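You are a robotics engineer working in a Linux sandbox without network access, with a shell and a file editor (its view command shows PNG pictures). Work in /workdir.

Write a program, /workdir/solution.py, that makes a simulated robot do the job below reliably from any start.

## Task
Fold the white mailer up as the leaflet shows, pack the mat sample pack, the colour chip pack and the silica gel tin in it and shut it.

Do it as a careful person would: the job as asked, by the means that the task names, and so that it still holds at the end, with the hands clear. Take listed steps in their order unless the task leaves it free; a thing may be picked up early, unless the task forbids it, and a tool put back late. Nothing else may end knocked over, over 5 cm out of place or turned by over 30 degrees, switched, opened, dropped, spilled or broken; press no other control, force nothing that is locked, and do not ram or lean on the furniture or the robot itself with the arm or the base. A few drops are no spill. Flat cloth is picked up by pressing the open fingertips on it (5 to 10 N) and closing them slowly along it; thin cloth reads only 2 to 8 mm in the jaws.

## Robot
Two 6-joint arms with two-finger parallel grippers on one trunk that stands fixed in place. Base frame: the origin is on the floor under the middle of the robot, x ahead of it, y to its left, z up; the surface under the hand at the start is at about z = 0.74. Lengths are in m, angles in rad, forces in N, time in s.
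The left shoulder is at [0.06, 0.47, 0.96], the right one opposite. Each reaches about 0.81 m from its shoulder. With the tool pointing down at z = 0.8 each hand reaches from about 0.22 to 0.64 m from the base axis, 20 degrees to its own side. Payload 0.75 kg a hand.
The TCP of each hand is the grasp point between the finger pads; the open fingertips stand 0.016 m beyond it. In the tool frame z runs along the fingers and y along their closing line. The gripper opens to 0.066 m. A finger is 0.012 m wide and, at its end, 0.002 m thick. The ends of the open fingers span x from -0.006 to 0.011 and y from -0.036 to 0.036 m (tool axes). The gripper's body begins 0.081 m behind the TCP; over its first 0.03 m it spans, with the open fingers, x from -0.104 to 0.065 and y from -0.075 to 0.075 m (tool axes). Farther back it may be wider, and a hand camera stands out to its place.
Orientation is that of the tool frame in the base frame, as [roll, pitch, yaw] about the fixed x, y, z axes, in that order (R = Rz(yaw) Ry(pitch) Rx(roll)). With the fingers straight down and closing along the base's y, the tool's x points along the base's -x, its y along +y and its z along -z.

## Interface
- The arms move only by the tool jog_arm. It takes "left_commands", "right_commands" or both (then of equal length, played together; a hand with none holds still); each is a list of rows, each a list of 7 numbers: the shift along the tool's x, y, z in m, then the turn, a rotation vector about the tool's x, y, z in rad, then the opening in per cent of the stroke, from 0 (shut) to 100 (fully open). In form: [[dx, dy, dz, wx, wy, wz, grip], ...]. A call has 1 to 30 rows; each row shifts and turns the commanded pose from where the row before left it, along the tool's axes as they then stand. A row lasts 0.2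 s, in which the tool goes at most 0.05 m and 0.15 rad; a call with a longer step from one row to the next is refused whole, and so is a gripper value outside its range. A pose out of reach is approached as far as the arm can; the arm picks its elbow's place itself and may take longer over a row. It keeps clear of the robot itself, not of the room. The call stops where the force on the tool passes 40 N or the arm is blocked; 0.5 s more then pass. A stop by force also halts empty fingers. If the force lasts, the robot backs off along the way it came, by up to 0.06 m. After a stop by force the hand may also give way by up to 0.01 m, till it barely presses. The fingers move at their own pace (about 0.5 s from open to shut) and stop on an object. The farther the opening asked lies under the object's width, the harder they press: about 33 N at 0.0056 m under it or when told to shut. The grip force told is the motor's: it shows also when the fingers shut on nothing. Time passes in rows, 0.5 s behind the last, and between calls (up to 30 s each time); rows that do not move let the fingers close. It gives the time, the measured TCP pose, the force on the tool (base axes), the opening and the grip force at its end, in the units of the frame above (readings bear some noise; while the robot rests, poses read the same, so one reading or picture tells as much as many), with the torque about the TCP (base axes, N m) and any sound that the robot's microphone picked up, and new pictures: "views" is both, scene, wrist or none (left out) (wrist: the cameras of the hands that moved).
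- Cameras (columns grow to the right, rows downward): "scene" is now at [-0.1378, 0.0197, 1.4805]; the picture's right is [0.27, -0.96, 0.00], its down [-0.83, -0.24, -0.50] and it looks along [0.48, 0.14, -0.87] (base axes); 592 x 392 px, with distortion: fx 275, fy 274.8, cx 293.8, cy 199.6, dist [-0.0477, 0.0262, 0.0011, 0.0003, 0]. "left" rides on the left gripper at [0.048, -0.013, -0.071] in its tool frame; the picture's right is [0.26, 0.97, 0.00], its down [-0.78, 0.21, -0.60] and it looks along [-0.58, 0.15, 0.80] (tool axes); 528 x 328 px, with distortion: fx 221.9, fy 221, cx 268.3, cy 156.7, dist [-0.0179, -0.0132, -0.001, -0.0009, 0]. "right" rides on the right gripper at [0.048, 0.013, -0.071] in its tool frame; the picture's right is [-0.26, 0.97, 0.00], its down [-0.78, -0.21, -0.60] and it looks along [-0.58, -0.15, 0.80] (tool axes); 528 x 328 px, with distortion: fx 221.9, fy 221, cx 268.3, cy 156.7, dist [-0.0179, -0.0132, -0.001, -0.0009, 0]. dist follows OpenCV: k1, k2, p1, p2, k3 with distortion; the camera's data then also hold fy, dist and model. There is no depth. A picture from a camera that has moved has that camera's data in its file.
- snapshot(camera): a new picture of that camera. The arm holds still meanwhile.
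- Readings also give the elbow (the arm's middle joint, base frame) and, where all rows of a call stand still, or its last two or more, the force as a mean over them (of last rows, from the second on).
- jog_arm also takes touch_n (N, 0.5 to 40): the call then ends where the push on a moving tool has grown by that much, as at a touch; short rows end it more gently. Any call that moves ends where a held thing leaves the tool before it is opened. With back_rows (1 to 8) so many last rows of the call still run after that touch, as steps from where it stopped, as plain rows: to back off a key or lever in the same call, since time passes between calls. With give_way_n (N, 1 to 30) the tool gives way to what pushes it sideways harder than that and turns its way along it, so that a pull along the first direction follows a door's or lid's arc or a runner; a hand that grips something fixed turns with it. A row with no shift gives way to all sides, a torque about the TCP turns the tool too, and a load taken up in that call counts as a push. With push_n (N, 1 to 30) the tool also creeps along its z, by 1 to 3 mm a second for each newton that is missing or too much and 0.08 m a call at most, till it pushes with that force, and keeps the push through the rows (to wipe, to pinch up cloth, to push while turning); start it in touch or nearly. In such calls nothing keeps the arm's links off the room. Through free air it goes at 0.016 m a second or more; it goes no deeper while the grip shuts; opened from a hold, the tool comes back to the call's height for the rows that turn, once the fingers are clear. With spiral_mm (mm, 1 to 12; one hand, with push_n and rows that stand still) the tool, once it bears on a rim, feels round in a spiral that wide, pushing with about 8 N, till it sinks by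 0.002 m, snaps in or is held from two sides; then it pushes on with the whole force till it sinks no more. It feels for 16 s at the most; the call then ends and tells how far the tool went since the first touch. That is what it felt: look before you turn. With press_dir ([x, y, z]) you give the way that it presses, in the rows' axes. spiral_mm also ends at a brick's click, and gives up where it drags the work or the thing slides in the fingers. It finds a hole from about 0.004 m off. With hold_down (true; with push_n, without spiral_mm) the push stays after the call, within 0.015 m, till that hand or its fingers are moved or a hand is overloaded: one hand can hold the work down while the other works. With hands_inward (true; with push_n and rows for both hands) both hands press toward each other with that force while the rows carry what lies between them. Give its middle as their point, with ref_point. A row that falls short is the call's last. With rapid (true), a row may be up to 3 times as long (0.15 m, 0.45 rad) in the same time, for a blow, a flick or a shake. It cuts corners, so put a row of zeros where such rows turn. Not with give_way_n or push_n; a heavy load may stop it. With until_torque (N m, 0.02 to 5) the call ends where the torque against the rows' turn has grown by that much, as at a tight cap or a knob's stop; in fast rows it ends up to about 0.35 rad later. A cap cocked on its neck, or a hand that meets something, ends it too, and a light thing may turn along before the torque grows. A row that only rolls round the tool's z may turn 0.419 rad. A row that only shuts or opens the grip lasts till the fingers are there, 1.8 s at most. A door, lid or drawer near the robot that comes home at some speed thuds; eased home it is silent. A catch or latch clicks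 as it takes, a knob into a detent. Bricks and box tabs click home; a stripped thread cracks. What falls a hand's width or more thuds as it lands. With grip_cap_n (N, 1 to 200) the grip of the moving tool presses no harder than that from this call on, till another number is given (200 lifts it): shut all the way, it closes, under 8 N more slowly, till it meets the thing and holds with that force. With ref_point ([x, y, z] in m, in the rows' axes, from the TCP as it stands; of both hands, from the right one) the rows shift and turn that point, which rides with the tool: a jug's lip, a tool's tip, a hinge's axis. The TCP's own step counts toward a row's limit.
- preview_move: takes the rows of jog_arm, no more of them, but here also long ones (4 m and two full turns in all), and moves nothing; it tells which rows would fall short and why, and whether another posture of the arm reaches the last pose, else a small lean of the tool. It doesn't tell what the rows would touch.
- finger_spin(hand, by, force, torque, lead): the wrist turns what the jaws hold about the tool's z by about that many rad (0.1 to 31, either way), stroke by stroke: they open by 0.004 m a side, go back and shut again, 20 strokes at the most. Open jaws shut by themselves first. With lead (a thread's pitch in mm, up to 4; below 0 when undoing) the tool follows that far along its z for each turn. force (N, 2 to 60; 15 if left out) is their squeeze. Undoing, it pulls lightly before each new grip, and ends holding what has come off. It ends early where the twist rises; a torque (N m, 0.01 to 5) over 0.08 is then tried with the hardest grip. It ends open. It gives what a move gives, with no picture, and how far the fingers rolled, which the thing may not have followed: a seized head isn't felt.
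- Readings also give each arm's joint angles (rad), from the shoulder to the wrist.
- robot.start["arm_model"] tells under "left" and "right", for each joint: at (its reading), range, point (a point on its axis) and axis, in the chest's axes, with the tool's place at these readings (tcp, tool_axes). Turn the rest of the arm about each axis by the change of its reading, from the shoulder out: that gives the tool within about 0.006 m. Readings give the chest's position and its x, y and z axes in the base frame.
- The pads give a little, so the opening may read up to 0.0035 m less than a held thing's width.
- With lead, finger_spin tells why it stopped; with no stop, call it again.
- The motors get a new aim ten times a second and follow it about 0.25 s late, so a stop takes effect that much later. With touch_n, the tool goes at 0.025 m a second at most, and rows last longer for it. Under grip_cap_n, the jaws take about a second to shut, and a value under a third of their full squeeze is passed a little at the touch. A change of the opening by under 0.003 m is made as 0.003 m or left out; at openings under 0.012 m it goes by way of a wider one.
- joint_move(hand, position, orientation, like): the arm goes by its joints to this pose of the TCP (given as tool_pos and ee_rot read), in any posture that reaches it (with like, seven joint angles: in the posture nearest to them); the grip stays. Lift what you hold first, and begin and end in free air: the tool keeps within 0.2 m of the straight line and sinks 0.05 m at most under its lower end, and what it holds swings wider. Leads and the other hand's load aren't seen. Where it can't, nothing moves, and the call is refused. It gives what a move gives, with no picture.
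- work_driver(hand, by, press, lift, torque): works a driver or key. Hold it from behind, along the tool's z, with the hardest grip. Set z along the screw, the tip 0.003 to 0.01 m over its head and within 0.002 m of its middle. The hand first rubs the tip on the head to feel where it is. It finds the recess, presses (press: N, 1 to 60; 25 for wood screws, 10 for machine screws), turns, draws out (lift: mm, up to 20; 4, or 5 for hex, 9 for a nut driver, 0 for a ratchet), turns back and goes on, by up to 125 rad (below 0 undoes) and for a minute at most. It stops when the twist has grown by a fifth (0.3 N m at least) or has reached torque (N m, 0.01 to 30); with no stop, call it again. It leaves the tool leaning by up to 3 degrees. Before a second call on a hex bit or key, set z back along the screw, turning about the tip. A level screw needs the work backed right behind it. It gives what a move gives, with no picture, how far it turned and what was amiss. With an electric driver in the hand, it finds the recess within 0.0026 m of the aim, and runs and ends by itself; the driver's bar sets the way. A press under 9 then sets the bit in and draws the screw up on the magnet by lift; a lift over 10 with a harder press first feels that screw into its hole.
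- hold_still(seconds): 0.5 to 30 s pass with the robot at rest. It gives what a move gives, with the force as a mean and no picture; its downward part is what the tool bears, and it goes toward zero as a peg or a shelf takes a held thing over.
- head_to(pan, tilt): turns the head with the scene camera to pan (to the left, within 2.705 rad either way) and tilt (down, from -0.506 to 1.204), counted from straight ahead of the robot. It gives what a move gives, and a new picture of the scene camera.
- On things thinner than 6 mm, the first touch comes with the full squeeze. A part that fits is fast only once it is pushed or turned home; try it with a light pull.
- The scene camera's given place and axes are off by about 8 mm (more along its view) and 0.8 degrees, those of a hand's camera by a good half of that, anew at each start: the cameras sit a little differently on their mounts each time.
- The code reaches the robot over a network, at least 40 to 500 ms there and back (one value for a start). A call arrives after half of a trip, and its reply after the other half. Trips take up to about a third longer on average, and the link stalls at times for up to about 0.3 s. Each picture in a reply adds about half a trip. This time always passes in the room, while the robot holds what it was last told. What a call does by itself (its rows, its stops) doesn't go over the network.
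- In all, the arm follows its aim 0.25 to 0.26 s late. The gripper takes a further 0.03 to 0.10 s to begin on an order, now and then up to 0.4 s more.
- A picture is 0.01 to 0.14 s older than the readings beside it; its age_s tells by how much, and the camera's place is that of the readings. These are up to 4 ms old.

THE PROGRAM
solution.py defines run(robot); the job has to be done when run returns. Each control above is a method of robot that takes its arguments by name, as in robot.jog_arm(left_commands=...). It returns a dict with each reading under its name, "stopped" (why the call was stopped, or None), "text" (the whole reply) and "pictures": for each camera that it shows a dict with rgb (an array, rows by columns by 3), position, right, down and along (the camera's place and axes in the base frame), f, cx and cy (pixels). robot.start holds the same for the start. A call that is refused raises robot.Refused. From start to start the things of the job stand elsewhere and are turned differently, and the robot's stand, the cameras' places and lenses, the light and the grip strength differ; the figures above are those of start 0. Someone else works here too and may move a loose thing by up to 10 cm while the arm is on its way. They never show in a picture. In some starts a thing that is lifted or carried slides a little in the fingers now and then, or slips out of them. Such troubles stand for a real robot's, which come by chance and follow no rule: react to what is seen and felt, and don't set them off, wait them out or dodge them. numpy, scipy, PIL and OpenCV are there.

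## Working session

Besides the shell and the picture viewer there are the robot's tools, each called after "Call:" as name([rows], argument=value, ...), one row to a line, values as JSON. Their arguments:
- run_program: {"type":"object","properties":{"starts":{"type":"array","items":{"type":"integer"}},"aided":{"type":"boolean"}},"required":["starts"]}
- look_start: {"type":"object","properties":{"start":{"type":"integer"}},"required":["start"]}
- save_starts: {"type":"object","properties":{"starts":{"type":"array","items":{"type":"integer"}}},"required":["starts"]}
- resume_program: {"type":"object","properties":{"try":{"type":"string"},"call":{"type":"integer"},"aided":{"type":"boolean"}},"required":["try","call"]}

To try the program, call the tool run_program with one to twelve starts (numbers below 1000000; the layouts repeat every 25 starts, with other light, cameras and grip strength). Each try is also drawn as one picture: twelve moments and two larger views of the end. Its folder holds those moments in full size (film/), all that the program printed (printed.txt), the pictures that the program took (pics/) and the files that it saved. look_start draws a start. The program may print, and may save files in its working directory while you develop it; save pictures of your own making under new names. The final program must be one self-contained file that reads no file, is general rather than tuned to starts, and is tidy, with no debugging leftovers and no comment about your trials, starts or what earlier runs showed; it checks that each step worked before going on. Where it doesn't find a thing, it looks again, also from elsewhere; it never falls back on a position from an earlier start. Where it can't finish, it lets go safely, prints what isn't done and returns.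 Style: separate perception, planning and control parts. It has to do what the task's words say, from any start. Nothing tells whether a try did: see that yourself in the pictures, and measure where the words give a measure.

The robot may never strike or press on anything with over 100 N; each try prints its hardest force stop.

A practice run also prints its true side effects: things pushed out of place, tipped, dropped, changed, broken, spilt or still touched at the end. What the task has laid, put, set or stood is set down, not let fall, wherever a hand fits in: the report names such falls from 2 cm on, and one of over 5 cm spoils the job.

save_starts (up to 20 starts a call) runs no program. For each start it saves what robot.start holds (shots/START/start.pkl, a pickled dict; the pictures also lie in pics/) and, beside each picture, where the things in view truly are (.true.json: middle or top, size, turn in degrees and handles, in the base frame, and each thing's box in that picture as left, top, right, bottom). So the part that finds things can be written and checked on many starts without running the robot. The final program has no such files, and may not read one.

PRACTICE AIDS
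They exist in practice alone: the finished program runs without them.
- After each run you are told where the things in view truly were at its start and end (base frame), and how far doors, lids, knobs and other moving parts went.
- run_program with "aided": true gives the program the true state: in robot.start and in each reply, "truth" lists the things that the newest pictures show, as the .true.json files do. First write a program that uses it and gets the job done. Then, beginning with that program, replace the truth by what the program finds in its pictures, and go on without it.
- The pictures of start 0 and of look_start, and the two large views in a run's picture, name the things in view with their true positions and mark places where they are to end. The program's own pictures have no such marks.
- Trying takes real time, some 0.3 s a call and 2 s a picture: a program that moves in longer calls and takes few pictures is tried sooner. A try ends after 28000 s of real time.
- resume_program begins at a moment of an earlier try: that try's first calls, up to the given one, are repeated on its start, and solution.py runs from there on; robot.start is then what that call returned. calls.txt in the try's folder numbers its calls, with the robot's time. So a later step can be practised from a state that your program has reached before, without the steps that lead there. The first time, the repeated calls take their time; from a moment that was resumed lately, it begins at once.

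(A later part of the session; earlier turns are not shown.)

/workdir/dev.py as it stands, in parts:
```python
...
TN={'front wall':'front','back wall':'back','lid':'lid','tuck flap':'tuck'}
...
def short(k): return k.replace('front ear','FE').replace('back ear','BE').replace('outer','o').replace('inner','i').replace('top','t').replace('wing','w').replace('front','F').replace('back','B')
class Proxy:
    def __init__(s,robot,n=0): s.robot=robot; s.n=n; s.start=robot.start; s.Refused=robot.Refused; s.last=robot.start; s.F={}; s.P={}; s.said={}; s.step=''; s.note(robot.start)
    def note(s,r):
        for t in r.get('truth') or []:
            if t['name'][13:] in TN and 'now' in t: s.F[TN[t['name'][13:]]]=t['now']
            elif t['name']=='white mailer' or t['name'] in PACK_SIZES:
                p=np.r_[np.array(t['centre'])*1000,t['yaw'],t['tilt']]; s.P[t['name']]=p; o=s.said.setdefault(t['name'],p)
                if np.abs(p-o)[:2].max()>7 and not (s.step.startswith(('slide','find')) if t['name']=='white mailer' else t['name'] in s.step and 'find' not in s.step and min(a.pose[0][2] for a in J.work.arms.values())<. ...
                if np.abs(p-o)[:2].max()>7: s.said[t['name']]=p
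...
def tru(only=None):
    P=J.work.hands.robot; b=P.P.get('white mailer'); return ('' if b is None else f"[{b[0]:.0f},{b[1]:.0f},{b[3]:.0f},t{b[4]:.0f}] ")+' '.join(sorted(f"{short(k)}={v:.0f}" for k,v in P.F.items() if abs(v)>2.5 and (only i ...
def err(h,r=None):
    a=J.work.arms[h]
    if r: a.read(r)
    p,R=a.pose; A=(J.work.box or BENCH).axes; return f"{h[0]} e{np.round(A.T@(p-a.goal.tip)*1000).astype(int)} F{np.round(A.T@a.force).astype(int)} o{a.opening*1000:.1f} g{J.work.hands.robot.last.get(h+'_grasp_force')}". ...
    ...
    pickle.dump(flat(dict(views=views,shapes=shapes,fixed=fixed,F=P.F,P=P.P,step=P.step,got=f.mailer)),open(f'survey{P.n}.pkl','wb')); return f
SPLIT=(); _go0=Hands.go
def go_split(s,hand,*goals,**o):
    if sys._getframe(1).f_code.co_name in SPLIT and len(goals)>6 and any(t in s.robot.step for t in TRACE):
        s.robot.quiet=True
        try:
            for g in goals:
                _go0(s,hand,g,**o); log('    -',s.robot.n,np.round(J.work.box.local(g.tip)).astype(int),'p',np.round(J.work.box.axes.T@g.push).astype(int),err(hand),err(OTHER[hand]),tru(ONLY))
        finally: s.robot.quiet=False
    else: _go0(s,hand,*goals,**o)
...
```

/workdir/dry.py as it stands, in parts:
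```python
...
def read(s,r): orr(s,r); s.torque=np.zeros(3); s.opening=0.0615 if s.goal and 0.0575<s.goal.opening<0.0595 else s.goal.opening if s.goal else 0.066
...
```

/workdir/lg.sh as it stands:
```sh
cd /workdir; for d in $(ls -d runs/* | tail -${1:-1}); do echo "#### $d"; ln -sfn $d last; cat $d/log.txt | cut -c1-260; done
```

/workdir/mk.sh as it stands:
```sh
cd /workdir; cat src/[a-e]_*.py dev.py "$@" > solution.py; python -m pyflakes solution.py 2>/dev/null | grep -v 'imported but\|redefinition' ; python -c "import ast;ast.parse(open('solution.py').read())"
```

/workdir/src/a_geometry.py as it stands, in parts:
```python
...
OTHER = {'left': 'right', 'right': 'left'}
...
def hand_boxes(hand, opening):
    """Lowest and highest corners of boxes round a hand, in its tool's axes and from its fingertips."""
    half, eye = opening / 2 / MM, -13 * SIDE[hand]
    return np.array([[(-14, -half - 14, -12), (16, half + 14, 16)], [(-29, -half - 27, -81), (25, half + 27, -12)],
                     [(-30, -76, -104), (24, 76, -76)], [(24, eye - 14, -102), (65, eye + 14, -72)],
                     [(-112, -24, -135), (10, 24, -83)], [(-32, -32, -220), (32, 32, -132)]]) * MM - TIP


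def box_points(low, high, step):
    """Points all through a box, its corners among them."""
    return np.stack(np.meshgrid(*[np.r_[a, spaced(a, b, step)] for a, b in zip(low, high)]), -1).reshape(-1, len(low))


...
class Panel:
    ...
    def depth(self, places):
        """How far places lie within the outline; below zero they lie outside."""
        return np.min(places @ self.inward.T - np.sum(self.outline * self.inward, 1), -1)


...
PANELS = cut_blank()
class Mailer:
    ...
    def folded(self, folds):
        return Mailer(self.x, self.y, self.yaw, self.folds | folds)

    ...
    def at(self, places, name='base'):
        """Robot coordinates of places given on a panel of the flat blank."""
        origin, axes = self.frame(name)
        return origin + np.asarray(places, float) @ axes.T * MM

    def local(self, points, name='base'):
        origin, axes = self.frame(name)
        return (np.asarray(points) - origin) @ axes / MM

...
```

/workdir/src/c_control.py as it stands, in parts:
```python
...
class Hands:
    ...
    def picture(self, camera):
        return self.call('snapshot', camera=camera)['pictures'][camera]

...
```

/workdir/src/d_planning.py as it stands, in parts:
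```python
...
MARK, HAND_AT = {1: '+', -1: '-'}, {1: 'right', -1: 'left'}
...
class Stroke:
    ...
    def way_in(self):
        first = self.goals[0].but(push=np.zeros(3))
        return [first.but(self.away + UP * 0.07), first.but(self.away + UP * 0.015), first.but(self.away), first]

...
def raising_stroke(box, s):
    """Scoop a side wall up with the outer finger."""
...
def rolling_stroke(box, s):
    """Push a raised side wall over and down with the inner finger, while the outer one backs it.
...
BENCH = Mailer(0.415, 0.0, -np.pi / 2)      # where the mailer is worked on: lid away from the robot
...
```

Call:
resume_program(try="093_start6", call=475, aided=true)

```text
start 6: the program ran to its end; ended at 1088 s after 56 calls; force stops 0; side effects: none; picture: runs/098_start6/film.png
truly, at the start (base frame, m): white mailer middle [0.356, -0.043, 0.741], turned -142.0 degrees; mat sample pack middle [0.337, -0.43, 0.748], turned -19.0 degrees; white mailer inside top [0.359, -0.046, 0.743], turned -142.0 degrees; colour chip pack middle [0.303, 0.26, 0.748], turned -153.0 degrees; silica gel tin middle [0.55, 0.212, 0.748], turned -124.0 degrees; white mailer right lid wing middle [0.372, -0.24, 0.741], turned to 0.0 degrees (shut 90.0, open 0.0); white mailer lid middle [0.458, -0.173, 0.741], turned to -0.0 degrees (shut 90.0, open 0.0); white mailer tuck flap middle [0.506, -0.234, 0.741], turned to -0.0 degrees (shut 90.0, open 0.0); white mailer right back ear middle [0.314, -0.18, 0.741], turned to 0.0 degrees (shut 90.0, open 0.0); white mailer back wall middle [0.408, -0.109, 0.741], turned to -0.0 degrees (shut 90.0, open 0.0); white mailer left front ear middle [0.399, 0.094, 0.741], turned to -0.0 degrees (shut 90.0, open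 0.0); white mailer front wall middle [0.305, 0.022, 0.741], turned to 0.0 degrees (shut 90.0, open 0.0); white mailer left outer wall middle [0.458, 0.036, 0.741], turned to -0.0 degrees (shut 90.0, open 0.0); white mailer right outer wall middle [0.255, -0.123, 0.741], turned to -0.0 degrees (shut 90.0, open 0.0); white mailer left wall top middle [0.484, 0.057, 0.741], turned to 0.0 degrees (shut 90.0, open 0.0); white mailer left lid wing middle [0.544, -0.105, 0.741], turned to 0.0 degrees (shut 90.0, open 0.0)
truly, at the end (base frame, m): white mailer middle [0.399, 0.004, 0.741], turned -93.0 degrees; mat sample pack middle [0.337, -0.43, 0.748], turned -19.0 degrees; white mailer inside top [0.403, 0.003, 0.743], turned -93.0 degrees; colour chip pack middle [0.326, 0.366, 0.748], turned 5.0 degrees; silica gel tin middle [0.488, 0.368, 0.748], turned 5.0 degrees; white mailer right inner wall middle [0.393, -0.103, 0.807], turned to 68.2 degrees (shut 90.0, open 0.0); white mailer right front ear middle [0.361, -0.092, 0.773], turned to 83.7 degrees (shut 90.0, open 0.0); white mailer right wall top middle [0.391, -0.132, 0.793], turned to 39.2 degrees (shut 90.0, open 0.0); white mailer left front ear middle [0.372, 0.105, 0.773], turned to 77.8 degrees (shut 90.0, open 0.0); white mailer front wall middle [0.344, 0.007, 0.772], turned to 84.8 degrees (shut 90.0, open 0.0); white mailer right lid wing middle [0.457, -0.109, 0.853], turned to 7.9 degrees (shut 90.0, open 0.0); white mailer right outer wall middle [0.392, -0.113, 0.766], turned to 52.3 degrees (shut 90.0, open 0.0); white mailer left lid wing middle [0.472, 0.109, 0.853], turned to 0.1 degrees (shut 90.0, open 0.0); white mailer right back ear middle [0.428, -0.095, 0.774], turned to 85.8 degrees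 (shut 90.0, open 0.0); white mailer left back ear middle [0.439, 0.1, 0.774], turned to 81.4 degrees (shut 90.0, open 0.0); white mailer tuck flap middle [0.473, -0.001, 0.93], turned to 0.0 degrees (shut 90.0, open 0.0)
truly, parts that move: white mailer right lid wing turns from 90 (shut) to 0 (open) degrees: 0 at the start, 0 to 24.6 on the way, 7.9 at the end; white mailer lid turns from 90 (shut) to 0 (open) degrees: -0 at the start, -0 to 16.6 on the way, 3.7 at the end; white mailer tuck flap turns from 90 (shut) to 0 (open) degrees: -0 at the start, -0 to -0 on the way, 0 at the end; white mailer right back ear turns from 90 (shut) to 0 (open) degrees: 0 at the start, -27.8 to 144 on the way, 85.8 at the end; white mailer back wall turns from 90 (shut) to 0 (open) degrees: -0 at the start, -0.4 to 147.8 on the way, 80.9 at the end; white mailer left front ear turns from 90 (shut) to 0 (open) degrees: -0 at the start, -25.4 to 131.5 on the way, 77.8 at the end; white mailer front wall turns from 90 (shut) to 0 (open) degrees: 0 at the start, 0 to 145.5 on the way, 84.8 at the end; white mailer left outer wall turns from 90 (shut) to 0 (open) degrees: -0 at the start, -0.2 to 0.8 on the way, 0.5 at the end
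```

```bash
cd /workdir; sh lg.sh 1 | sed 's/r e\[/R e[/; s/B=[0-9]* //; s/BE-=[0-9]* //;s/FE-=[0-9]* //;s/i-=16 //'
```

```text
#### runs/098_start6
    - 485 [172  -4  52] p [0 0 0] R e[2 1 0] F[2 -2 1] o12.8 g0.1 l e[0 0 0] F[1 1 19] o65.5 g0.1 [404,0,-90,t0] BE+=86 F=87 FE+=84 i+=18 o+=51
    - 486 [159  -5  60] p [0 0 0] R e[1 1 0] F[0 1 -4] o16.8 g0.1 l e[0 0 0] F[0 0 19] o65.5 g0.0 [404,0,-90,t0] BE+=86 F=87 FE+=85 i+=18 o+=58
    - 487 [146  -5  65] p [-1  0  0] R e[7 3 -2] F[8 -4 0] o22.0 g0.1 l e[0 0 0] F[-1 0 18] o65.5 g0.1 [404,1,-90,t0] BE+=86 F=87 FE+=85 i+=20 o+=61
    - 488 [136  -5  69] p [-1  0  0] R e[0 1 1] F[2 -3 0] o22.6 g0.0 l e[0 0 0] F[-1 -1 18] o65.5 g0.1 [404,1,-90,t0] BE+=86 F=87 FE+=86 i+=20 o+=71
    - 489 [127  -4  71] p [-1  0  0] R e[0 0 1] F[3 -2 1] o22.6 g0.0 l e[0 0 0] F[-2 0 18] o65.8 g0.0 [404,1,-90,t0] BE+=86 F=87 FE+=88 i+=20 o+=78
    - 490 [117  -3  73] p [-2  0 -1] R e[-1 0 1] F[3 -2 1] o19.7 g0.0 l e[0 0 0] F[-2 0 16] o65.8 g0.1 [404,1,-90,t0] BE+=88 F=87 FE+=89 i+=20 o+=84
    - 491 [108  -3  73] p [-2  0 -1] R e[0 0 1] F[3 -1 1] o19.4 g0.1 l e[0 0 0] F[-1 -1 16] o65.8 g0.0 [404,1,-90,t0] BE+=90 F=87 FE+=90 i+=20 o+=90
    - 492 [106  -2  72] p [-4  0 -3] R e[0 0 1] F[6 -2 3] o19.4 g0.2 l e[0 0 0] F[-2 0 17] o65.8 g0.1 [404,1,-90,t0] BE+=90 F=87 FE+=90 i+=22 o+=90 t+=6
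    - 493 [104  -2  71] p [-5  0 -5] R e[0 0 0] F[5 -2 4] o19.4 g0.0 l e[0 0 0] F[-2 0 16] o65.8 g0.0 [404,1,-90,t0] BE+=91 F=87 FE+=93 i+=27 o+=91 t+=11
    - 494 [102  -2  70] p [-6  0 -7] R e[1 0 1] F[7 -2 4] o19.4 g0.1 l e[0 0 0] F[-1 -1 15] o65.8 g0.1 [404,1,-90,t0] BE+=93 F=87 FE+=99 i+=31 o+=91 t+=14
    - 495 [100  -2  69] p [ -6   0 -10] R e[0 0 0] F[5 -2 6] o19.7 g0.0 l e[0 0 0] F[-1 0 17] o65.8 g0.1 [404,1,-90,t0] BE+=93 F=87 FE+=101 i+=32 o+=91 t+=22
    - 496 [99 -2 68] p [ -5   0 -11] R e[1 0 0] F[4 -1 7] o22.9 g0.6 l e[0 0 0] F[0 -1 16] o65.8 g0.1 [404,1,-90,t0] BE+=94 F=87 FE+=104 i+=32 o+=91 t+=28
    - 497 [98 -2 67] p [ -3   0 -12] R e[0 0 0] F[3 -2 7] o23.2 g1.4 l e[0 0 0] F[-1 -1 16] o65.8 g0.1 [404,1,-90,t0] BE+=94 F=87 FE+=103 i+=32 o+=91 t+=38
    - 498 [98 -1 65] p [ -2   0 -12] R e[1 0 1] F[3 -2 9] o23.2 g1.6 l e[0 0 0] F[-1 0 15] o65.8 g0.0 [404,1,-90,t0] BE+=92 F=87 FE+=92 i+=32 o+=91 t+=42
    - 499 [97 -1 63] p [  0   0 -12] R e[1 0 0] F[0 -2 6] o23.5 g1.9 l e[0 0 0] F[0 0 17] o65.8 g0.1 [404,1,-90,t0] BE+=90 F=87 FE+=89 i+=32 o+=89 t+=54
    - 500 [97 -1 62] p [  2   0 -12] R e[2 0 -1] F[2 -3 7] o27.0 g1.2 l e[0 0 0] F[-1 0 15] o65.8 g0.1 [404,1,-90,t0] BE+=92 F=87 FE+=89 i+=32 o+=90 t+=63
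    - 501 [96 -1 60] p [  3   0 -12] R e[3 0 -1] F[3 -5 9] o27.0 g2.0 l e[0 0 0] F[-1 1 15] o65.8 g0.1 [404,1,-90,t0] BE+=91 F=87 FE+=89 i+=33 o+=88 t+=71
    - 502 [96 -1 58] p [  5   0 -11] R e[3 0 0] F[2 -6 11] o27.0 g1.6 l e[0 0 0] F[-1 1 16] o66.1 g0.0 [404,1,-90,t0] BE+=92 F=87 FE+=89 i+=36 o+=88 t+=73
    - 503 [96 -1 56] p [  6   0 -10] R e[3 0 1] F[1 -6 11] o27.0 g1.3 l e[0 0 0] F[0 1 15] o66.1 g0.0 [404,1,-90,t0] BE+=93 F=87 FE+=89 i+=37 o+=89 t+=74
    - 504 [96  0 55] p [ 8  0 -9] R e[2 0 3] F[1 -8 13] o25.2 g3.1 l e[0 0 0] F[0 1 15] o66.1 g0.0 [404,1,-90,t0] BE+=93 F=87 FE+=89 i+=42 o+=89 t+=74
    - 505 [94  0 51] p [ 7  0 -7] R e[3 3 3] F[1 -4 9] o29.0 g1.8 l e[0 0 0] F[0 0 17] o65.8 g0.0 [404,1,-90,t0] BE+=92 F=87 FE+=89 i+=56 o+=89 t+=72
    - 506 [92  0 47] p [ 6  0 -5] R e[4 5 3] F[1 -2 6] o29.0 g2.0 l e[0 0 0] F[-1 0 16] o65.8 g0.0 [404,1,-90,t0] BE+=90 F=87 FE+=89 i+=68 o+=88 t+=71
    - 507 [91  0 42] p [ 5  0 -4] R e[4 5 3] F[0 -2 6] o28.7 g0.8 l e[0 0 0] F[-1 0 17] o65.8 g0.1 [404,1,-90,t0] BE+=89 F=87 FE+=89 i+=76 o+=88 t+=69
    - 508 [90  1 38] p [ 3  0 -2] R e[3 4 2] F[1 -2 4] o28.7 g1.7 l e[0 0 0] F[-1 0 17] o65.8 g0.0 [404,1,-90,t0] BE+=89 F=87 FE+=89 i+=81 o+=88 t+=68
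    - 509 [90  0 33] p [ 3  0 -2] R e[3 3 2] F[1 -1 4] o28.4 g0.5 l e[0 0 0] F[-1 1 17] o65.8 g0.0 [404,1,-90,t0] BE+=89 F=87 FE+=89 i+=86 o+=88 t+=67
    - 510 [90  0 29] p [ 3  0 -1] R e[2 3 1] F[2 -2 3] o28.4 g0.5 l e[0 0 0] F[-1 1 16] o65.8 g0.0 [404,1,-90,t0] BE+=89 F=87 FE+=89 i+=91 o+=89 t+=66
    - 511 [90  0 25] p [ 3  0 -1] R e[1 3 2] F[2 -2 3] o28.4 g0.5 l e[0 0 0] F[-1 -1 17] o65.8 g0.1 [404,1,-90,t0] BE+=89 F=87 FE+=89 i+=94 o+=89 t+=65
475 lock right side wall 47s:  [399,4,-93,t0] BE+=86 F=85 FE+=84 i+=68 lid=4 o+=52 t+=39 w+=8 | d(9,2,-0)  573/815
stop before square the walls 531
calls 531 time 48 cpu 13
```

```bash
cd /workdir; grep -o "^    - [0-9]* \|R\? B=[0-9]*\| B=[0-9]*\|t+=[0-9]*" runs/098_start6/log.txt | tr '\n' ' ' | sed 's/    - /\n/g' | tr '\n' ';'; echo; tail -3 runs/098_start6/log.txt | cut -c1-200; ls runs/098_start6/ runs/098_start6/film | head -40; cat lib.py | head -40
```

```text
;485   B=88 ;486   B=88 ;487   B=88 ;488   B=88 ;489   B=88 ;490   B=88 ;491   B=88 ;492   B=88 t+=6 ;493   B=88 t+=11 ;494   B=88 t+=14 ;495   B=88 t+=22 ;496   B=88 t+=28 ;497   B=88 t+=38 ;498   B=88 t+=42 ;499   B=88 t+=54 ;500   B=88 t+=63 ;501   B=88 t+=71 ;502   B=88 t+=73 ;503   B=88 t+=74 ;504   B=88 t+=74 ;505   B=88 t+=72 ;506   B=88 t+=71 ;507   B=88 t+=69 ;508   B=88 t+=68 ;509   B=88 t+=67 ;510   B=88 t+=66 ;511   B=88 t+=65  B=81 t+=39 
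475 lock right side wall 47s:  [399,4,-93,t0] B=81 BE+=86 BE-=81 F=85 FE+=84 FE-=78 i+=68 i-=16 lid=4 o+=52 t+=39 w+=8 | d(9,2,-0)  573/815
stop before square the walls 531
calls 531 time 48 cpu 13
runs/098_start6/:
calls.txt
film
film.png
log.txt
mark475.pkl
mark531.pkl
pics
printed.txt
solution.py
survey531.pkl

runs/098_start6/film:
00_0s.png
01_42s.png
02_73s.png
03_110s.png
04_164s.png
05_253s.png
06_328s.png
07_471s.png
08_668s.png
09_878s.png
10_979s.png
11_1088s.png
import pickle,time,json,glob,sys
for _f in sorted(glob.glob('/workdir/src/[a-e]_*.py')): exec(compile(open(_f).read(),_f,'exec'))
np.set_printoptions(precision=1,suppress=True,linewidth=200)
def save(n,im): cv2.imwrite('/workdir/v/'+n+'.png',im[...,::-1])
def seat_of(r,h):
    P=np.array(r[h+'_tool_pos']);S=Rotation.from_euler('xyz',r[h+'_ee_rot']).as_matrix();c,R=given_pose(r['pictures'][h])
    return inverse(h,P,S),(S.T@(c-P),S.T@R)
def draw(view,m,nudge=None,sc=2):
    im=cv2.resize(view.rgb,None,fx=sc,fy=sc,interpolation=cv2.INTER_CUBIC); o=Outline(view,m,nudge); off,fo=seek_edges(view,o,2.5)
    for u,f,l,su in zip((o.pixels+.5)*sc-.5,fo&(np.abs(off)<1.2),o.line,o.sure): cv2.circle(im,(int(round(u[0])),int(round(u[1]))),1,((0,255,255) if l else (0,255,0)) if f else ((255,0,255) if l else (255,0,0)) if su else (0,0,255),-1)
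    return im
TN={'front wall':'front','back wall':'back','lid':'lid','tuck flap':'tuck'}
for _w,_m in (('left','-'),('right','+')):
    for _a,_b in (('outer wall','outer'),('wall top','top'),('inner wall','inner'),('front ear','front ear'),('back ear','back ear'),('lid wing','wing')): TN[f'{_w} {_a}']=_b+_m
def true_folds(T): return {TN[t['name'][13:]]:t['now'] for t in T or [] if t['name'][13:] in TN and 'now' in t}
def true_pose(T): return next(((*t['centre'][:2],np.radians(t['yaw'])) for t in T or [] if t['name']=='white mailer'),None)
exec(open('/workdir/hand.py').read())
def load_view(f):
    d=pickle.load(open(f,'rb')); v=View(d['picture'],d['place'],d['axes'],d['doubt']); b=d['box']; return v,Mailer(*b),d
def unflat(o):
    if isinstance(o,Counter): return o
    if isinstance(o,dict): return {k:unflat(v) for k,v in o.items()}
    if type(o) is tuple and len(o)==5 and isinstance(o[0],str) and o[0]=='VIEW': return View(*o[1:])
    if type(o) is tuple and len(o)==3 and isinstance(o[0],str) and o[0]=='OBJ':
        x=object.__new__(globals()[o[1]]); x.__dict__.update(unflat(o[2])); return x
    if type(o) in (list,tuple): return type(o)(unflat(v) for v in o)
    return o
def load(f): return unflat(pickle.load(open(f,'rb')))
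def load_work(run,n):
    s=load(f'/workdir/runs/{run}/mark{n}.pkl'); W=object.__new__(Workplace); W.__dict__.update(s['work']); c=Calibration(); c.__dict__.update(s['cal']); W.cal=c
    W.arms={h:Arm(h,c) for h in SIDE}
    for h,a in W.arms.items(): a.__dict__.update(s['arms'][h])
    W.F,W.P=s['F'],s['P']
    return W
def pic(f):
    j=json.load(open(f[:-4]+'.json')); j['rgb']=cv2.imread(f)[...,::-1].copy(); return j
def cl(h,g,box,others=(),skip=('base',)):
    pts=np.vstack([box.at(p.points,n) for n,p in PANELS.items() if n not in skip]+list(others))
    pts=pts[pts[:,2]>TABLE+.012]
    T=Travel(h,g.opening,pts); T.boxes=T.boxes[2:]
```

```bash
cd /workdir; python - <<'E'
s=open('dev.py').read()
s=s.replace("""    def note(s,r):
        for t in r.get('truth') or []:
            if t['name'][13:] in TN and 'now' in t: s.F[TN[t['name'][13:]]]=t['now']""","""    fresh=()
    def note(s,r):
        if r.get('truth'): s.fresh={TN.get(t['name'][13:]) for t in r['truth']}
        for t in r.get('truth') or []:
            if t['name'][13:] in TN and 'now' in t: s.F[TN[t['name'][13:]]]=t['now']""")
s=s.replace("""f"{short(k)}={v:.0f}" for k,v in P.F.items() if""","""f"{short(k)}{'=' if k in P.fresh or not only else '~'}{v:.0f}" for k,v in P.F.items() if""")
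s=s.replace("""        s.robot.quiet=True
        try:
""","""        s.robot.quiet=True
        if PEEK: s.picture(PEEK)
        try:
""").replace("SPLIT=(); _go0","PEEK=None; SPLIT=(); _go0")
s=s.replace("err(hand),err(OTHER[hand]),tru(ONLY))","err(hand),*([err(OTHER[hand])] if BOTH else []),tru(ONLY))").replace("PEEK=None;","PEEK=None; BOTH=True;")
open('dev.py','w').write(s)
E
cat > exp.py <<'E'
RESUME=[('093_start2',658),('093_start6',475),('093_start3',545)]; STEPS=1; TRACE=('lock',); SPLIT=('roll_side',); ONLY=('outer+','top+','inner+','front','back','lid','wing+'); PEEK='right'; BOTH=False
E
sh mk.sh exp.py
```

```text
(no output)
```

Call:
resume_program(try="093_start6", call=475, aided=true)

```text
start 6: the program ran to its end; ended at 1088 s after 57 calls; force stops 0; side effects: none; picture: runs/099_start6/film.png
truly, at the start (base frame, m): white mailer middle [0.356, -0.043, 0.741], turned -142.0 degrees; mat sample pack middle [0.337, -0.43, 0.748], turned -19.0 degrees; white mailer inside top [0.359, -0.046, 0.743], turned -142.0 degrees; colour chip pack middle [0.303, 0.26, 0.748], turned -153.0 degrees; silica gel tin middle [0.55, 0.212, 0.748], turned -124.0 degrees; white mailer right lid wing middle [0.372, -0.24, 0.741], turned to 0.0 degrees (shut 90.0, open 0.0); white mailer lid middle [0.458, -0.173, 0.741], turned to -0.0 degrees (shut 90.0, open 0.0); white mailer tuck flap middle [0.506, -0.234, 0.741], turned to -0.0 degrees (shut 90.0, open 0.0); white mailer right back ear middle [0.314, -0.18, 0.741], turned to 0.0 degrees (shut 90.0, open 0.0); white mailer back wall middle [0.408, -0.109, 0.741], turned to -0.0 degrees (shut 90.0, open 0.0); white mailer left front ear middle [0.399, 0.094, 0.741], turned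 to -0.0 degrees (shut 90.0, open 0.0); white mailer front wall middle [0.305, 0.022, 0.741], turned to 0.0 degrees (shut 90.0, open 0.0); white mailer left outer wall middle [0.458, 0.036, 0.741], turned to -0.0 degrees (shut 90.0, open 0.0); white mailer right outer wall middle [0.255, -0.123, 0.741], turned to -0.0 degrees (shut 90.0, open 0.0); white mailer left wall top middle [0.484, 0.057, 0.741], turned to 0.0 degrees (shut 90.0, open 0.0); white mailer left lid wing middle [0.544, -0.105, 0.741], turned to 0.0 degrees (shut 90.0, open 0.0)
truly, at the end (base frame, m): white mailer middle [0.398, 0.003, 0.741], turned -93.0 degrees; mat sample pack middle [0.337, -0.43, 0.748], turned -19.0 degrees; white mailer inside top [0.402, 0.003, 0.743], turned -93.0 degrees; colour chip pack middle [0.326, 0.366, 0.748], turned 5.0 degrees; silica gel tin middle [0.488, 0.368, 0.748], turned 5.0 degrees; white mailer right inner wall middle [0.392, -0.104, 0.807], turned to 68.7 degrees (shut 90.0, open 0.0); white mailer right front ear middle [0.36, -0.093, 0.773], turned to 83.7 degrees (shut 90.0, open 0.0); white mailer right wall top middle [0.391, -0.132, 0.793], turned to 39.5 degrees (shut 90.0, open 0.0); white mailer left front ear middle [0.371, 0.104, 0.773], turned to 77.8 degrees (shut 90.0, open 0.0); white mailer front wall middle [0.343, 0.006, 0.772], turned to 84.1 degrees (shut 90.0, open 0.0); white mailer right lid wing middle [0.456, -0.11, 0.853], turned to 8.0 degrees (shut 90.0, open 0.0); white mailer right outer wall middle [0.392, -0.114, 0.766], turned to 52.3 degrees (shut 90.0, open 0.0); white mailer left lid wing middle [0.471, 0.108, 0.853], turned to 0.1 degrees (shut 90.0, open 0.0); white mailer right back ear middle [0.427, -0.095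, 0.774], turned to 85.8 degrees (shut 90.0, open 0.0); white mailer left back ear middle [0.438, 0.099, 0.774], turned to 81.4 degrees (shut 90.0, open 0.0); white mailer tuck flap middle [0.473, -0.001, 0.93], turned to 0.0 degrees (shut 90.0, open 0.0)
truly, parts that move: white mailer right lid wing turns from 90 (shut) to 0 (open) degrees: 0 at the start, 0 to 20.5 on the way, 8 at the end; white mailer lid turns from 90 (shut) to 0 (open) degrees: -0 at the start, -0 to 4.1 on the way, 3.8 at the end; white mailer tuck flap turns from 90 (shut) to 0 (open) degrees: -0 at the start, -0 to -0 on the way, 0 at the end; white mailer right back ear turns from 90 (shut) to 0 (open) degrees: 0 at the start, 0 to 94.6 on the way, 85.8 at the end; white mailer back wall turns from 90 (shut) to 0 (open) degrees: -0 at the start, -0 to 88.5 on the way, 80.6 at the end; white mailer left front ear turns from 90 (shut) to 0 (open) degrees: -0 at the start, -0 to 78 on the way, 77.8 at the end; white mailer front wall turns from 90 (shut) to 0 (open) degrees: 0 at the start, 0 to 87.1 on the way, 84.1 at the end; white mailer left outer wall turns from 90 (shut) to 0 (open) degrees: -0 at the start, -0 to 0.6 on the way, 0.5 at the end
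```

```bash
cd /workdir; sh lg.sh 1 | sed 's/BE-.[0-9]* //;s/FE-.[0-9]* //;s/\[404.*t0\]//;s/ p \[[^]]*\]//' | head -24
```

```text
#### runs/099_start6
    - 486 [172  -4  52] r e[2 1 0] F[1 -2 0] o12.8 g0.1 [403,1,-90,t0] BE+=86 B~88 FE+=84 F~87 i+=18 lid~4 o+=51 w+=7
    - 487 [159  -5  60] r e[1 2 -1] F[1 1 -3] o16.8 g0.1 [403,1,-90,t0] BE+=86 B~88 FE+=85 F~87 i+=18 lid~4 o+=58 w+=7
    - 488 [146  -5  65] r e[8 3 -2] F[7 -3 0] o22.0 g0.0 [403,1,-90,t0] BE+=86 B~88 FE+=85 F~87 i+=19 lid~4 o+=61 w+=20
    - 489 [136  -5  69] r e[0 0 1] F[3 -3 1] o22.6 g0.1 [403,1,-90,t0] BE+=86 B~88 FE+=86 F~87 i+=20 lid~4 o+=70 t+=3 w+=8
    - 490 [127  -4  71] r e[-1 0 1] F[3 -2 1] o22.6 g0.1 [403,1,-90,t0] BE+=86 B~88 FE+=88 F~87 i+=20 lid~4 o+=78 w+=8
    - 491 [117  -3  73] r e[0 0 1] F[3 -1 0] o19.7 g0.0 [403,1,-90,t0] BE+=88 B~88 FE+=88 F~87 i+=20 lid~4 o+=84 w+=8
    - 492 [108  -3  73] r e[0 -1 0] F[4 -3 1] o19.7 g0.0 [403,1,-90,t0] BE+=90 B~88 FE+=90 F~87 i+=20 lid~4 o+=90 w+=8
    - 493 [106  -2  72] r e[0 0 0] F[5 -2 3] o19.4 g0.1 [403,1,-90,t0] BE+=90 B~88 FE+=90 F~87 i+=22 lid~4 o+=90 t+=7 w+=8
    - 494 [104  -2  71] r e[0 0 0] F[6 -2 4] o19.4 g0.2 [403,1,-90,t0] BE+=91 B~88 FE+=93 F~87 i+=26 lid~4 o+=91 t+=11 w+=8
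    - 495 [102  -2  70] r e[0 0 0] F[6 -3 4] o19.4 g0.0 [403,1,-90,t0] BE+=93 B~88 FE+=100 F~87 i+=30 lid~4 o+=91 t+=14 w+=8
    - 496 [100  -2  69] r e[0 0 0] F[5 -1 6] o19.7 g0.0 [403,1,-90,t0] BE+=94 B~88 FE+=102 F~87 i+=32 lid~4 o+=91 t+=21 w+=8
    - 497 [99 -2 68] r e[0 -1 0] F[3 0 8] o22.9 g0.9 [403,1,-90,t0] BE+=95 B~88 FE+=105 F~87 i+=32 lid~4 o+=91 t+=29 w+=8
    - 498 [98 -2 67] r e[1 0 1] F[3 -1 9] o23.2 g0.8 [403,1,-90,t0] BE+=94 B~88 FE+=104 F~87 i+=32 lid~4 o+=91 t+=33 w+=8
    - 499 [98 -1 65] r e[1 0 1] F[2 -2 9] o23.2 g2.0 [403,1,-90,t0] BE+=93 B~88 FE+=96 F~87 i+=32 lid~4 o+=91 t+=41 w+=8
    - 500 [97 -1 63] r e[1 0 0] F[2 -2 6] o23.5 g1.8 [403,1,-90,t0] BE+=91 B~88 FE+=89 F~87 i+=32 lid~4 o+=90 t+=55 w+=8
    - 501 [97 -1 62] r e[2 0 -2] F[3 -2 8] o27.0 g1.4 [403,1,-90,t0] BE+=93 B~88 FE+=89 F~87 i+=30 lid~4 o+=89 t+=66 w+=8
    - 502 [96 -1 60] r e[3 -1 -1] F[2 -4 9] o27.0 g1.6 [403,1,-90,t0] BE+=92 B~88 FE+=89 F~87 i+=33 lid~4 o+=88 t+=71 w+=8
    - 503 [96 -1 58] r e[3 0 0] F[1 -6 11] o27.0 g2.3 [403,1,-90,t0] BE+=93 B~88 FE+=89 F~87 i+=35 lid~4 o+=88 t+=73 w+=8
    - 504 [96 -1 56] r e[3 0 2] F[2 -8 12] o27.3 g2.1 [403,1,-90,t0] BE+=94 B~88 FE+=89 F~87 i+=36 lid~4 o+=89 t+=74 w+=8
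    - 505 [96  0 55] r e[1 0 3] F[1 -6 13] o25.2 g3.0  BE+=94 B~88 FE+=89 F~87 i+=42 lid~4 o+=89 t+=73 w+=8
    - 506 [94  0 51] r e[3 3 4] F[1 -6 11] o29.0 g2.3  BE+=94 B~88 FE+=89 F~87 i+=54 lid~4 o+=90 t+=72 w+=8
    - 507 [92  0 47] r e[3 4 4] F[0 -3 8] o29.0 g2.1  BE+=92 B~88 FE+=89 F~87 i+=67 lid~4 o+=89 t+=70 w+=8
    - 508 [91  0 42] r e[4 5 3] F[0 -2 5] o28.7 g1.4  BE+=89 B~88 FE+=89 F~87 i+=76 lid~4 o+=88 t+=69 w+=8
```

```bash
cd /workdir; cat hand.py; sed -n 40,60p lib.py; cat > t1.py <<'E'
from lib import *
def fine(box,names):
    out=[]
    for n in names:
        p=PANELS[n]; g=box_points(p.outline.min(0),p.outline.max(0),3); g=g[p.depth(g)>-0.5]
        out+= [box.at(np.c_[g,np.full(len(g),z)],n) for z in (0,3)]
    return np.vstack(out)
def gaps(h,g,pts):
    B=hand_boxes(h,g.opening); q=((pts-g.tip)@g.axes)[:,None]
    a=np.maximum(B[:,0]-q,q-B[:,1]); a=np.linalg.norm(np.maximum(a,0),axis=2)+np.minimum(a.max(2),0)
    return (a.min(0)*1000).round().astype(int)
if __name__=='__main__':
  for s in (1,-1):
    m=MARK[s]; box=BENCH.folded({'front':87,'back':88,'lid':4,'wing+':7,'wing-':1,'outer'+m:50,'inner'+m:18})
    pts=fine(box,['lid','wing+','wing-','tuck','back'])
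    for nm,st in (('roll',rolling_stroke(box,s)),('raise',raising_stroke(box.folded({'outer'+m:0}),s))):
        print(s,nm)
        for g in (st.way_in()+st.goals[:12]+st.goals[12::3] if nm=='roll' else st.goals[::3]): print('  ',box.local(g.tip).round(),gaps(st.hand,g,pts)[2:],end=';')
        print()
E
python t1.py
```

```text
# rough hand model for dry checks (tool frame, mm from TCP)
def _hand_boxes(h,opening):
    return {'cam':((24,-13*SIDE[h]-14,-102),(65,-13*SIDE[h]+14,-72)),'rail':((-30,-76,-104),(24,76,-76)),'motor':((-42,-18,-132),(10,18,-96)),'d405':((-112,-24,-135),(-42,24,-83)),'wrist':((-32,-32,-220),(32,32,-132))}
def _boxpts(lo,hi,st=8):
    g=np.stack(np.meshgrid(*[np.linspace(a,b,max(2,int((b-a)/st)+1)) for a,b in zip(lo,hi)],indexing='ij'),-1).reshape(-1,3)
    return g[np.any((g==lo)|(g==hi),1)]/1000
def hand_points(h,opening):
    P={k:_boxpts(*b) for k,b in _hand_boxes(h,opening).items()}
    F=[]
    for s in(1,-1):
        for L in np.arange(0.01,97,4):
            c=finger_corners(opening,s,L)[4:]; c[:,0]=np.clip(c[:,0],-.029,.025); c[:,1]=np.clip(c[:,1],-opening/2-.027,opening/2+.027)
            u,v=np.meshgrid(*[np.linspace(0,1,2+int(L/12))]*2); u=u.reshape(-1,1);v=v.reshape(-1,1); F.append((c[0]*(1-v)+c[1]*v)*(1-u)+(c[2]*(1-v)+c[3]*v)*u)
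    P['fing']=np.vstack(F); return P
def placed_points(h,g): return {k:g.tip+(v-TIP)@g.axes.T for k,v in hand_points(h,g.opening).items()}
def hand_gap(gl,gr):
    from scipy.spatial import cKDTree
    if np.linalg.norm(gl.tip-gr.tip)>0.42: return (999,'')
    A=placed_points('left',gl);B=placed_points('right',gr); T=cKDTree(np.vstack(list(B.values())))
    return min((round(T.query(v)[0].min()*1000),k) for k,v in A.items())
def _panel_pts(name):
    o=PANELS[name].outline; g=np.stack(np.meshgrid(np.arange(o[:,0].min(),o[:,0].max(),5),np.arange(o[:,1].min(),o[:,1].max(),5)),-1).reshape(-1,2)
    s=unit(np.roll(o,-1,0)-o); n=np.c_[-s[:,1],s[:,0]]; g=g[np.all(g@n.T>=np.sum(o*n,1),1)]
    p=np.vstack([g,rim_points(name,2.0)[0]]); return np.c_[p,np.full(len(p),1.5)]
PPTS={n:_panel_pts(n) for n in PANELS}
def clearance(h,g,shape,extra={}):
    """{(part,panel):mm}; 'tip' is the last 20 mm of a finger"""
    out={}; o=g.opening*500
    clouds={n:shape.at(p,n) for n,p in PPTS.items()}|extra
    for n,P in clouds.items():
        if np.min(np.linalg.norm(P-g.tip,axis=1))>0.26: continue
        p=((P-g.tip)@g.axes+TIP)*1000
        for k,(lo,hi) in _hand_boxes(h,g.opening).items():
            d=np.maximum(np.array(lo)-p,p-np.array(hi)); out[k,n]=np.min(np.linalg.norm(np.maximum(d,0),axis=1)+np.minimum(d.max(1),0))-1.5
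        b=15.5-p[:,2]; y=np.abs(p[:,1])-o
        d=np.stack([-b,b-97,(np.maximum(-1.8-.42*b,-29)-p[:,0])*.95,(p[:,0]-np.minimum(9.2+.25*b,25))*.98,.085*b-y,(y-np.minimum(2.4+.43*b,27))*.92],1)
        d=np.linalg.norm(np.maximum(d,0),axis=1)+np.minimum(d.max(1),0)-1.5
        out['tip',n]=np.min(np.where(b<20,d,99)); out['fing',n]=np.min(np.where(b>=20,d,99))
    for k,v in placed_points(h,g).items():
        if k!='fing':
            out[k,'table']=(v[:,2].min()-.74)*1000
        out[k,'deck']=np.min(np.maximum(v[:,0]-0.215,v[:,2]-0.835))*1000
    return out
def report(h,goals,shapes,other=None,limit=6,tag='',extra={}):
    worst={}
    for i,(g,s) in enumerate(zip(goals,shapes)):
        c=clearance(h,g,s,extra)
        if other is not None: d,k=hand_gap(*((g,other) if h=='left' else (other,g))); c['hand',k]=d-8
        for k,d in c.items():
            if d<(limit if k[0] not in('tip',) else -1.5) and d<worst.get(k,(99,))[0]: worst[k]=(round(d,1),i)
    print(tag,'bend %d room %.2f'%choose_bend(h,goals),'n',len(goals),' '.join(f'{k[0]}/{k[1]}:{d}@{i}' for k,(d,i) in sorted(worst.items(),key=lambda t:t[1])))
    return worst
    T=Travel(h,g.opening,pts); T.boxes=T.boxes[2:]
    return round(T.clearance(g.tip,g.axes,0)*1000)
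1 roll
   [191.  -4. 114.] [105 126 124 168];   [191.  -4.  59.] [ 64 115 101 134];   [191.  -4.  44.] [ 56 115  99 127];   [172.  -4.  51.] [ 47  98  84 116];   [172.  -4.  51.] [ 47  98  84 116];   [159.  -4.  60.] [ 45  86  76 111];   [146.  -5.  65.] [ 45  74  70 105];   [136.  -5.  69.] [ 45  63  67 100];   [127.  -4.  71.] [43 53 64 97];   [117.  -3.  73.] [36 43 63 94];   [108.  -3.  73.] [32 33 62 91];   [106.  -2.  72.] [33 30 62 88];   [104.  -2.  72.] [34 27 62 84];   [102.  -2.  71.] [35 24 62 81];   [100.  -2.  69.] [37 21 61 78];   [99. -2. 68.] [38 19 61 76];   [98. -2. 67.] [39 18 61 75];   [97. -1. 62.] [42 12 60 70];   [96. -1. 56.] [43  7 58 66];   [92.  0. 47.] [43  1 58 55];   [90.  0. 33.] [42  3 59 52];
1 raise
   [192.  10.  16.] [27 97 78 93];   [181.   9.  46.] [ 31  86  71 100];   [159.   7.  79.] [ 52  70  70 110];   [128.   6. 105.] [ 34  61  77 103];   [ 91.   5. 116.] [28 54 59 84];   [ 55.   3. 112.] [31 19 51 63];
-1 roll
   [-191.   -4.  114.] [105 128 126 169];   [-191.   -4.   59.] [ 66 116 103 136];   [-191.   -4.   44.] [ 58 117 101 129];   [-172.   -4.   51.] [ 48 100  87 118];   [-172.   -4.   51.] [ 48 100  87 118];   [-159.   -4.   60.] [ 46  88  79 112];   [-146.   -5.   65.] [ 46  76  74 106];   [-136.   -5.   69.] [ 47  65  71 102];   [-127.   -4.   71.] [43 54 68 99];   [-117.   -3.   73.] [36 44 67 96];   [-108.   -3.   73.] [32 34 66 91];   [-106.   -2.   72.] [33 31 65 88];   [-104.   -2.   72.] [34 28 65 84];   [-102.   -2.   71.] [35 25 65 81];   [-100.   -2.   69.] [37 22 64 78];   [-99.  -2.  68.] [38 20 64 76];   [-98.  -2.  67.] [39 19 64 75];   [-97.  -1.  62.] [42 14 63 70];   [-96.  -1.  56.] [45 10 63 66];   [-92.   0.  47.] [48  7 63 55];   [-90.   0.  33.] [48  7 63 52];
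-1 raise
   [-192.   10.   16.] [28 97 79 94];   [-181.    9.   46.] [ 31  87  73 101];   [-159.    7.   79.] [ 53  71  73 111];   [-128.    6.  105.] [ 34  61  79 103];   [-91.   5. 116.] [28 55 59 84];   [-55.   3. 112.] [31 19 51 63];
```

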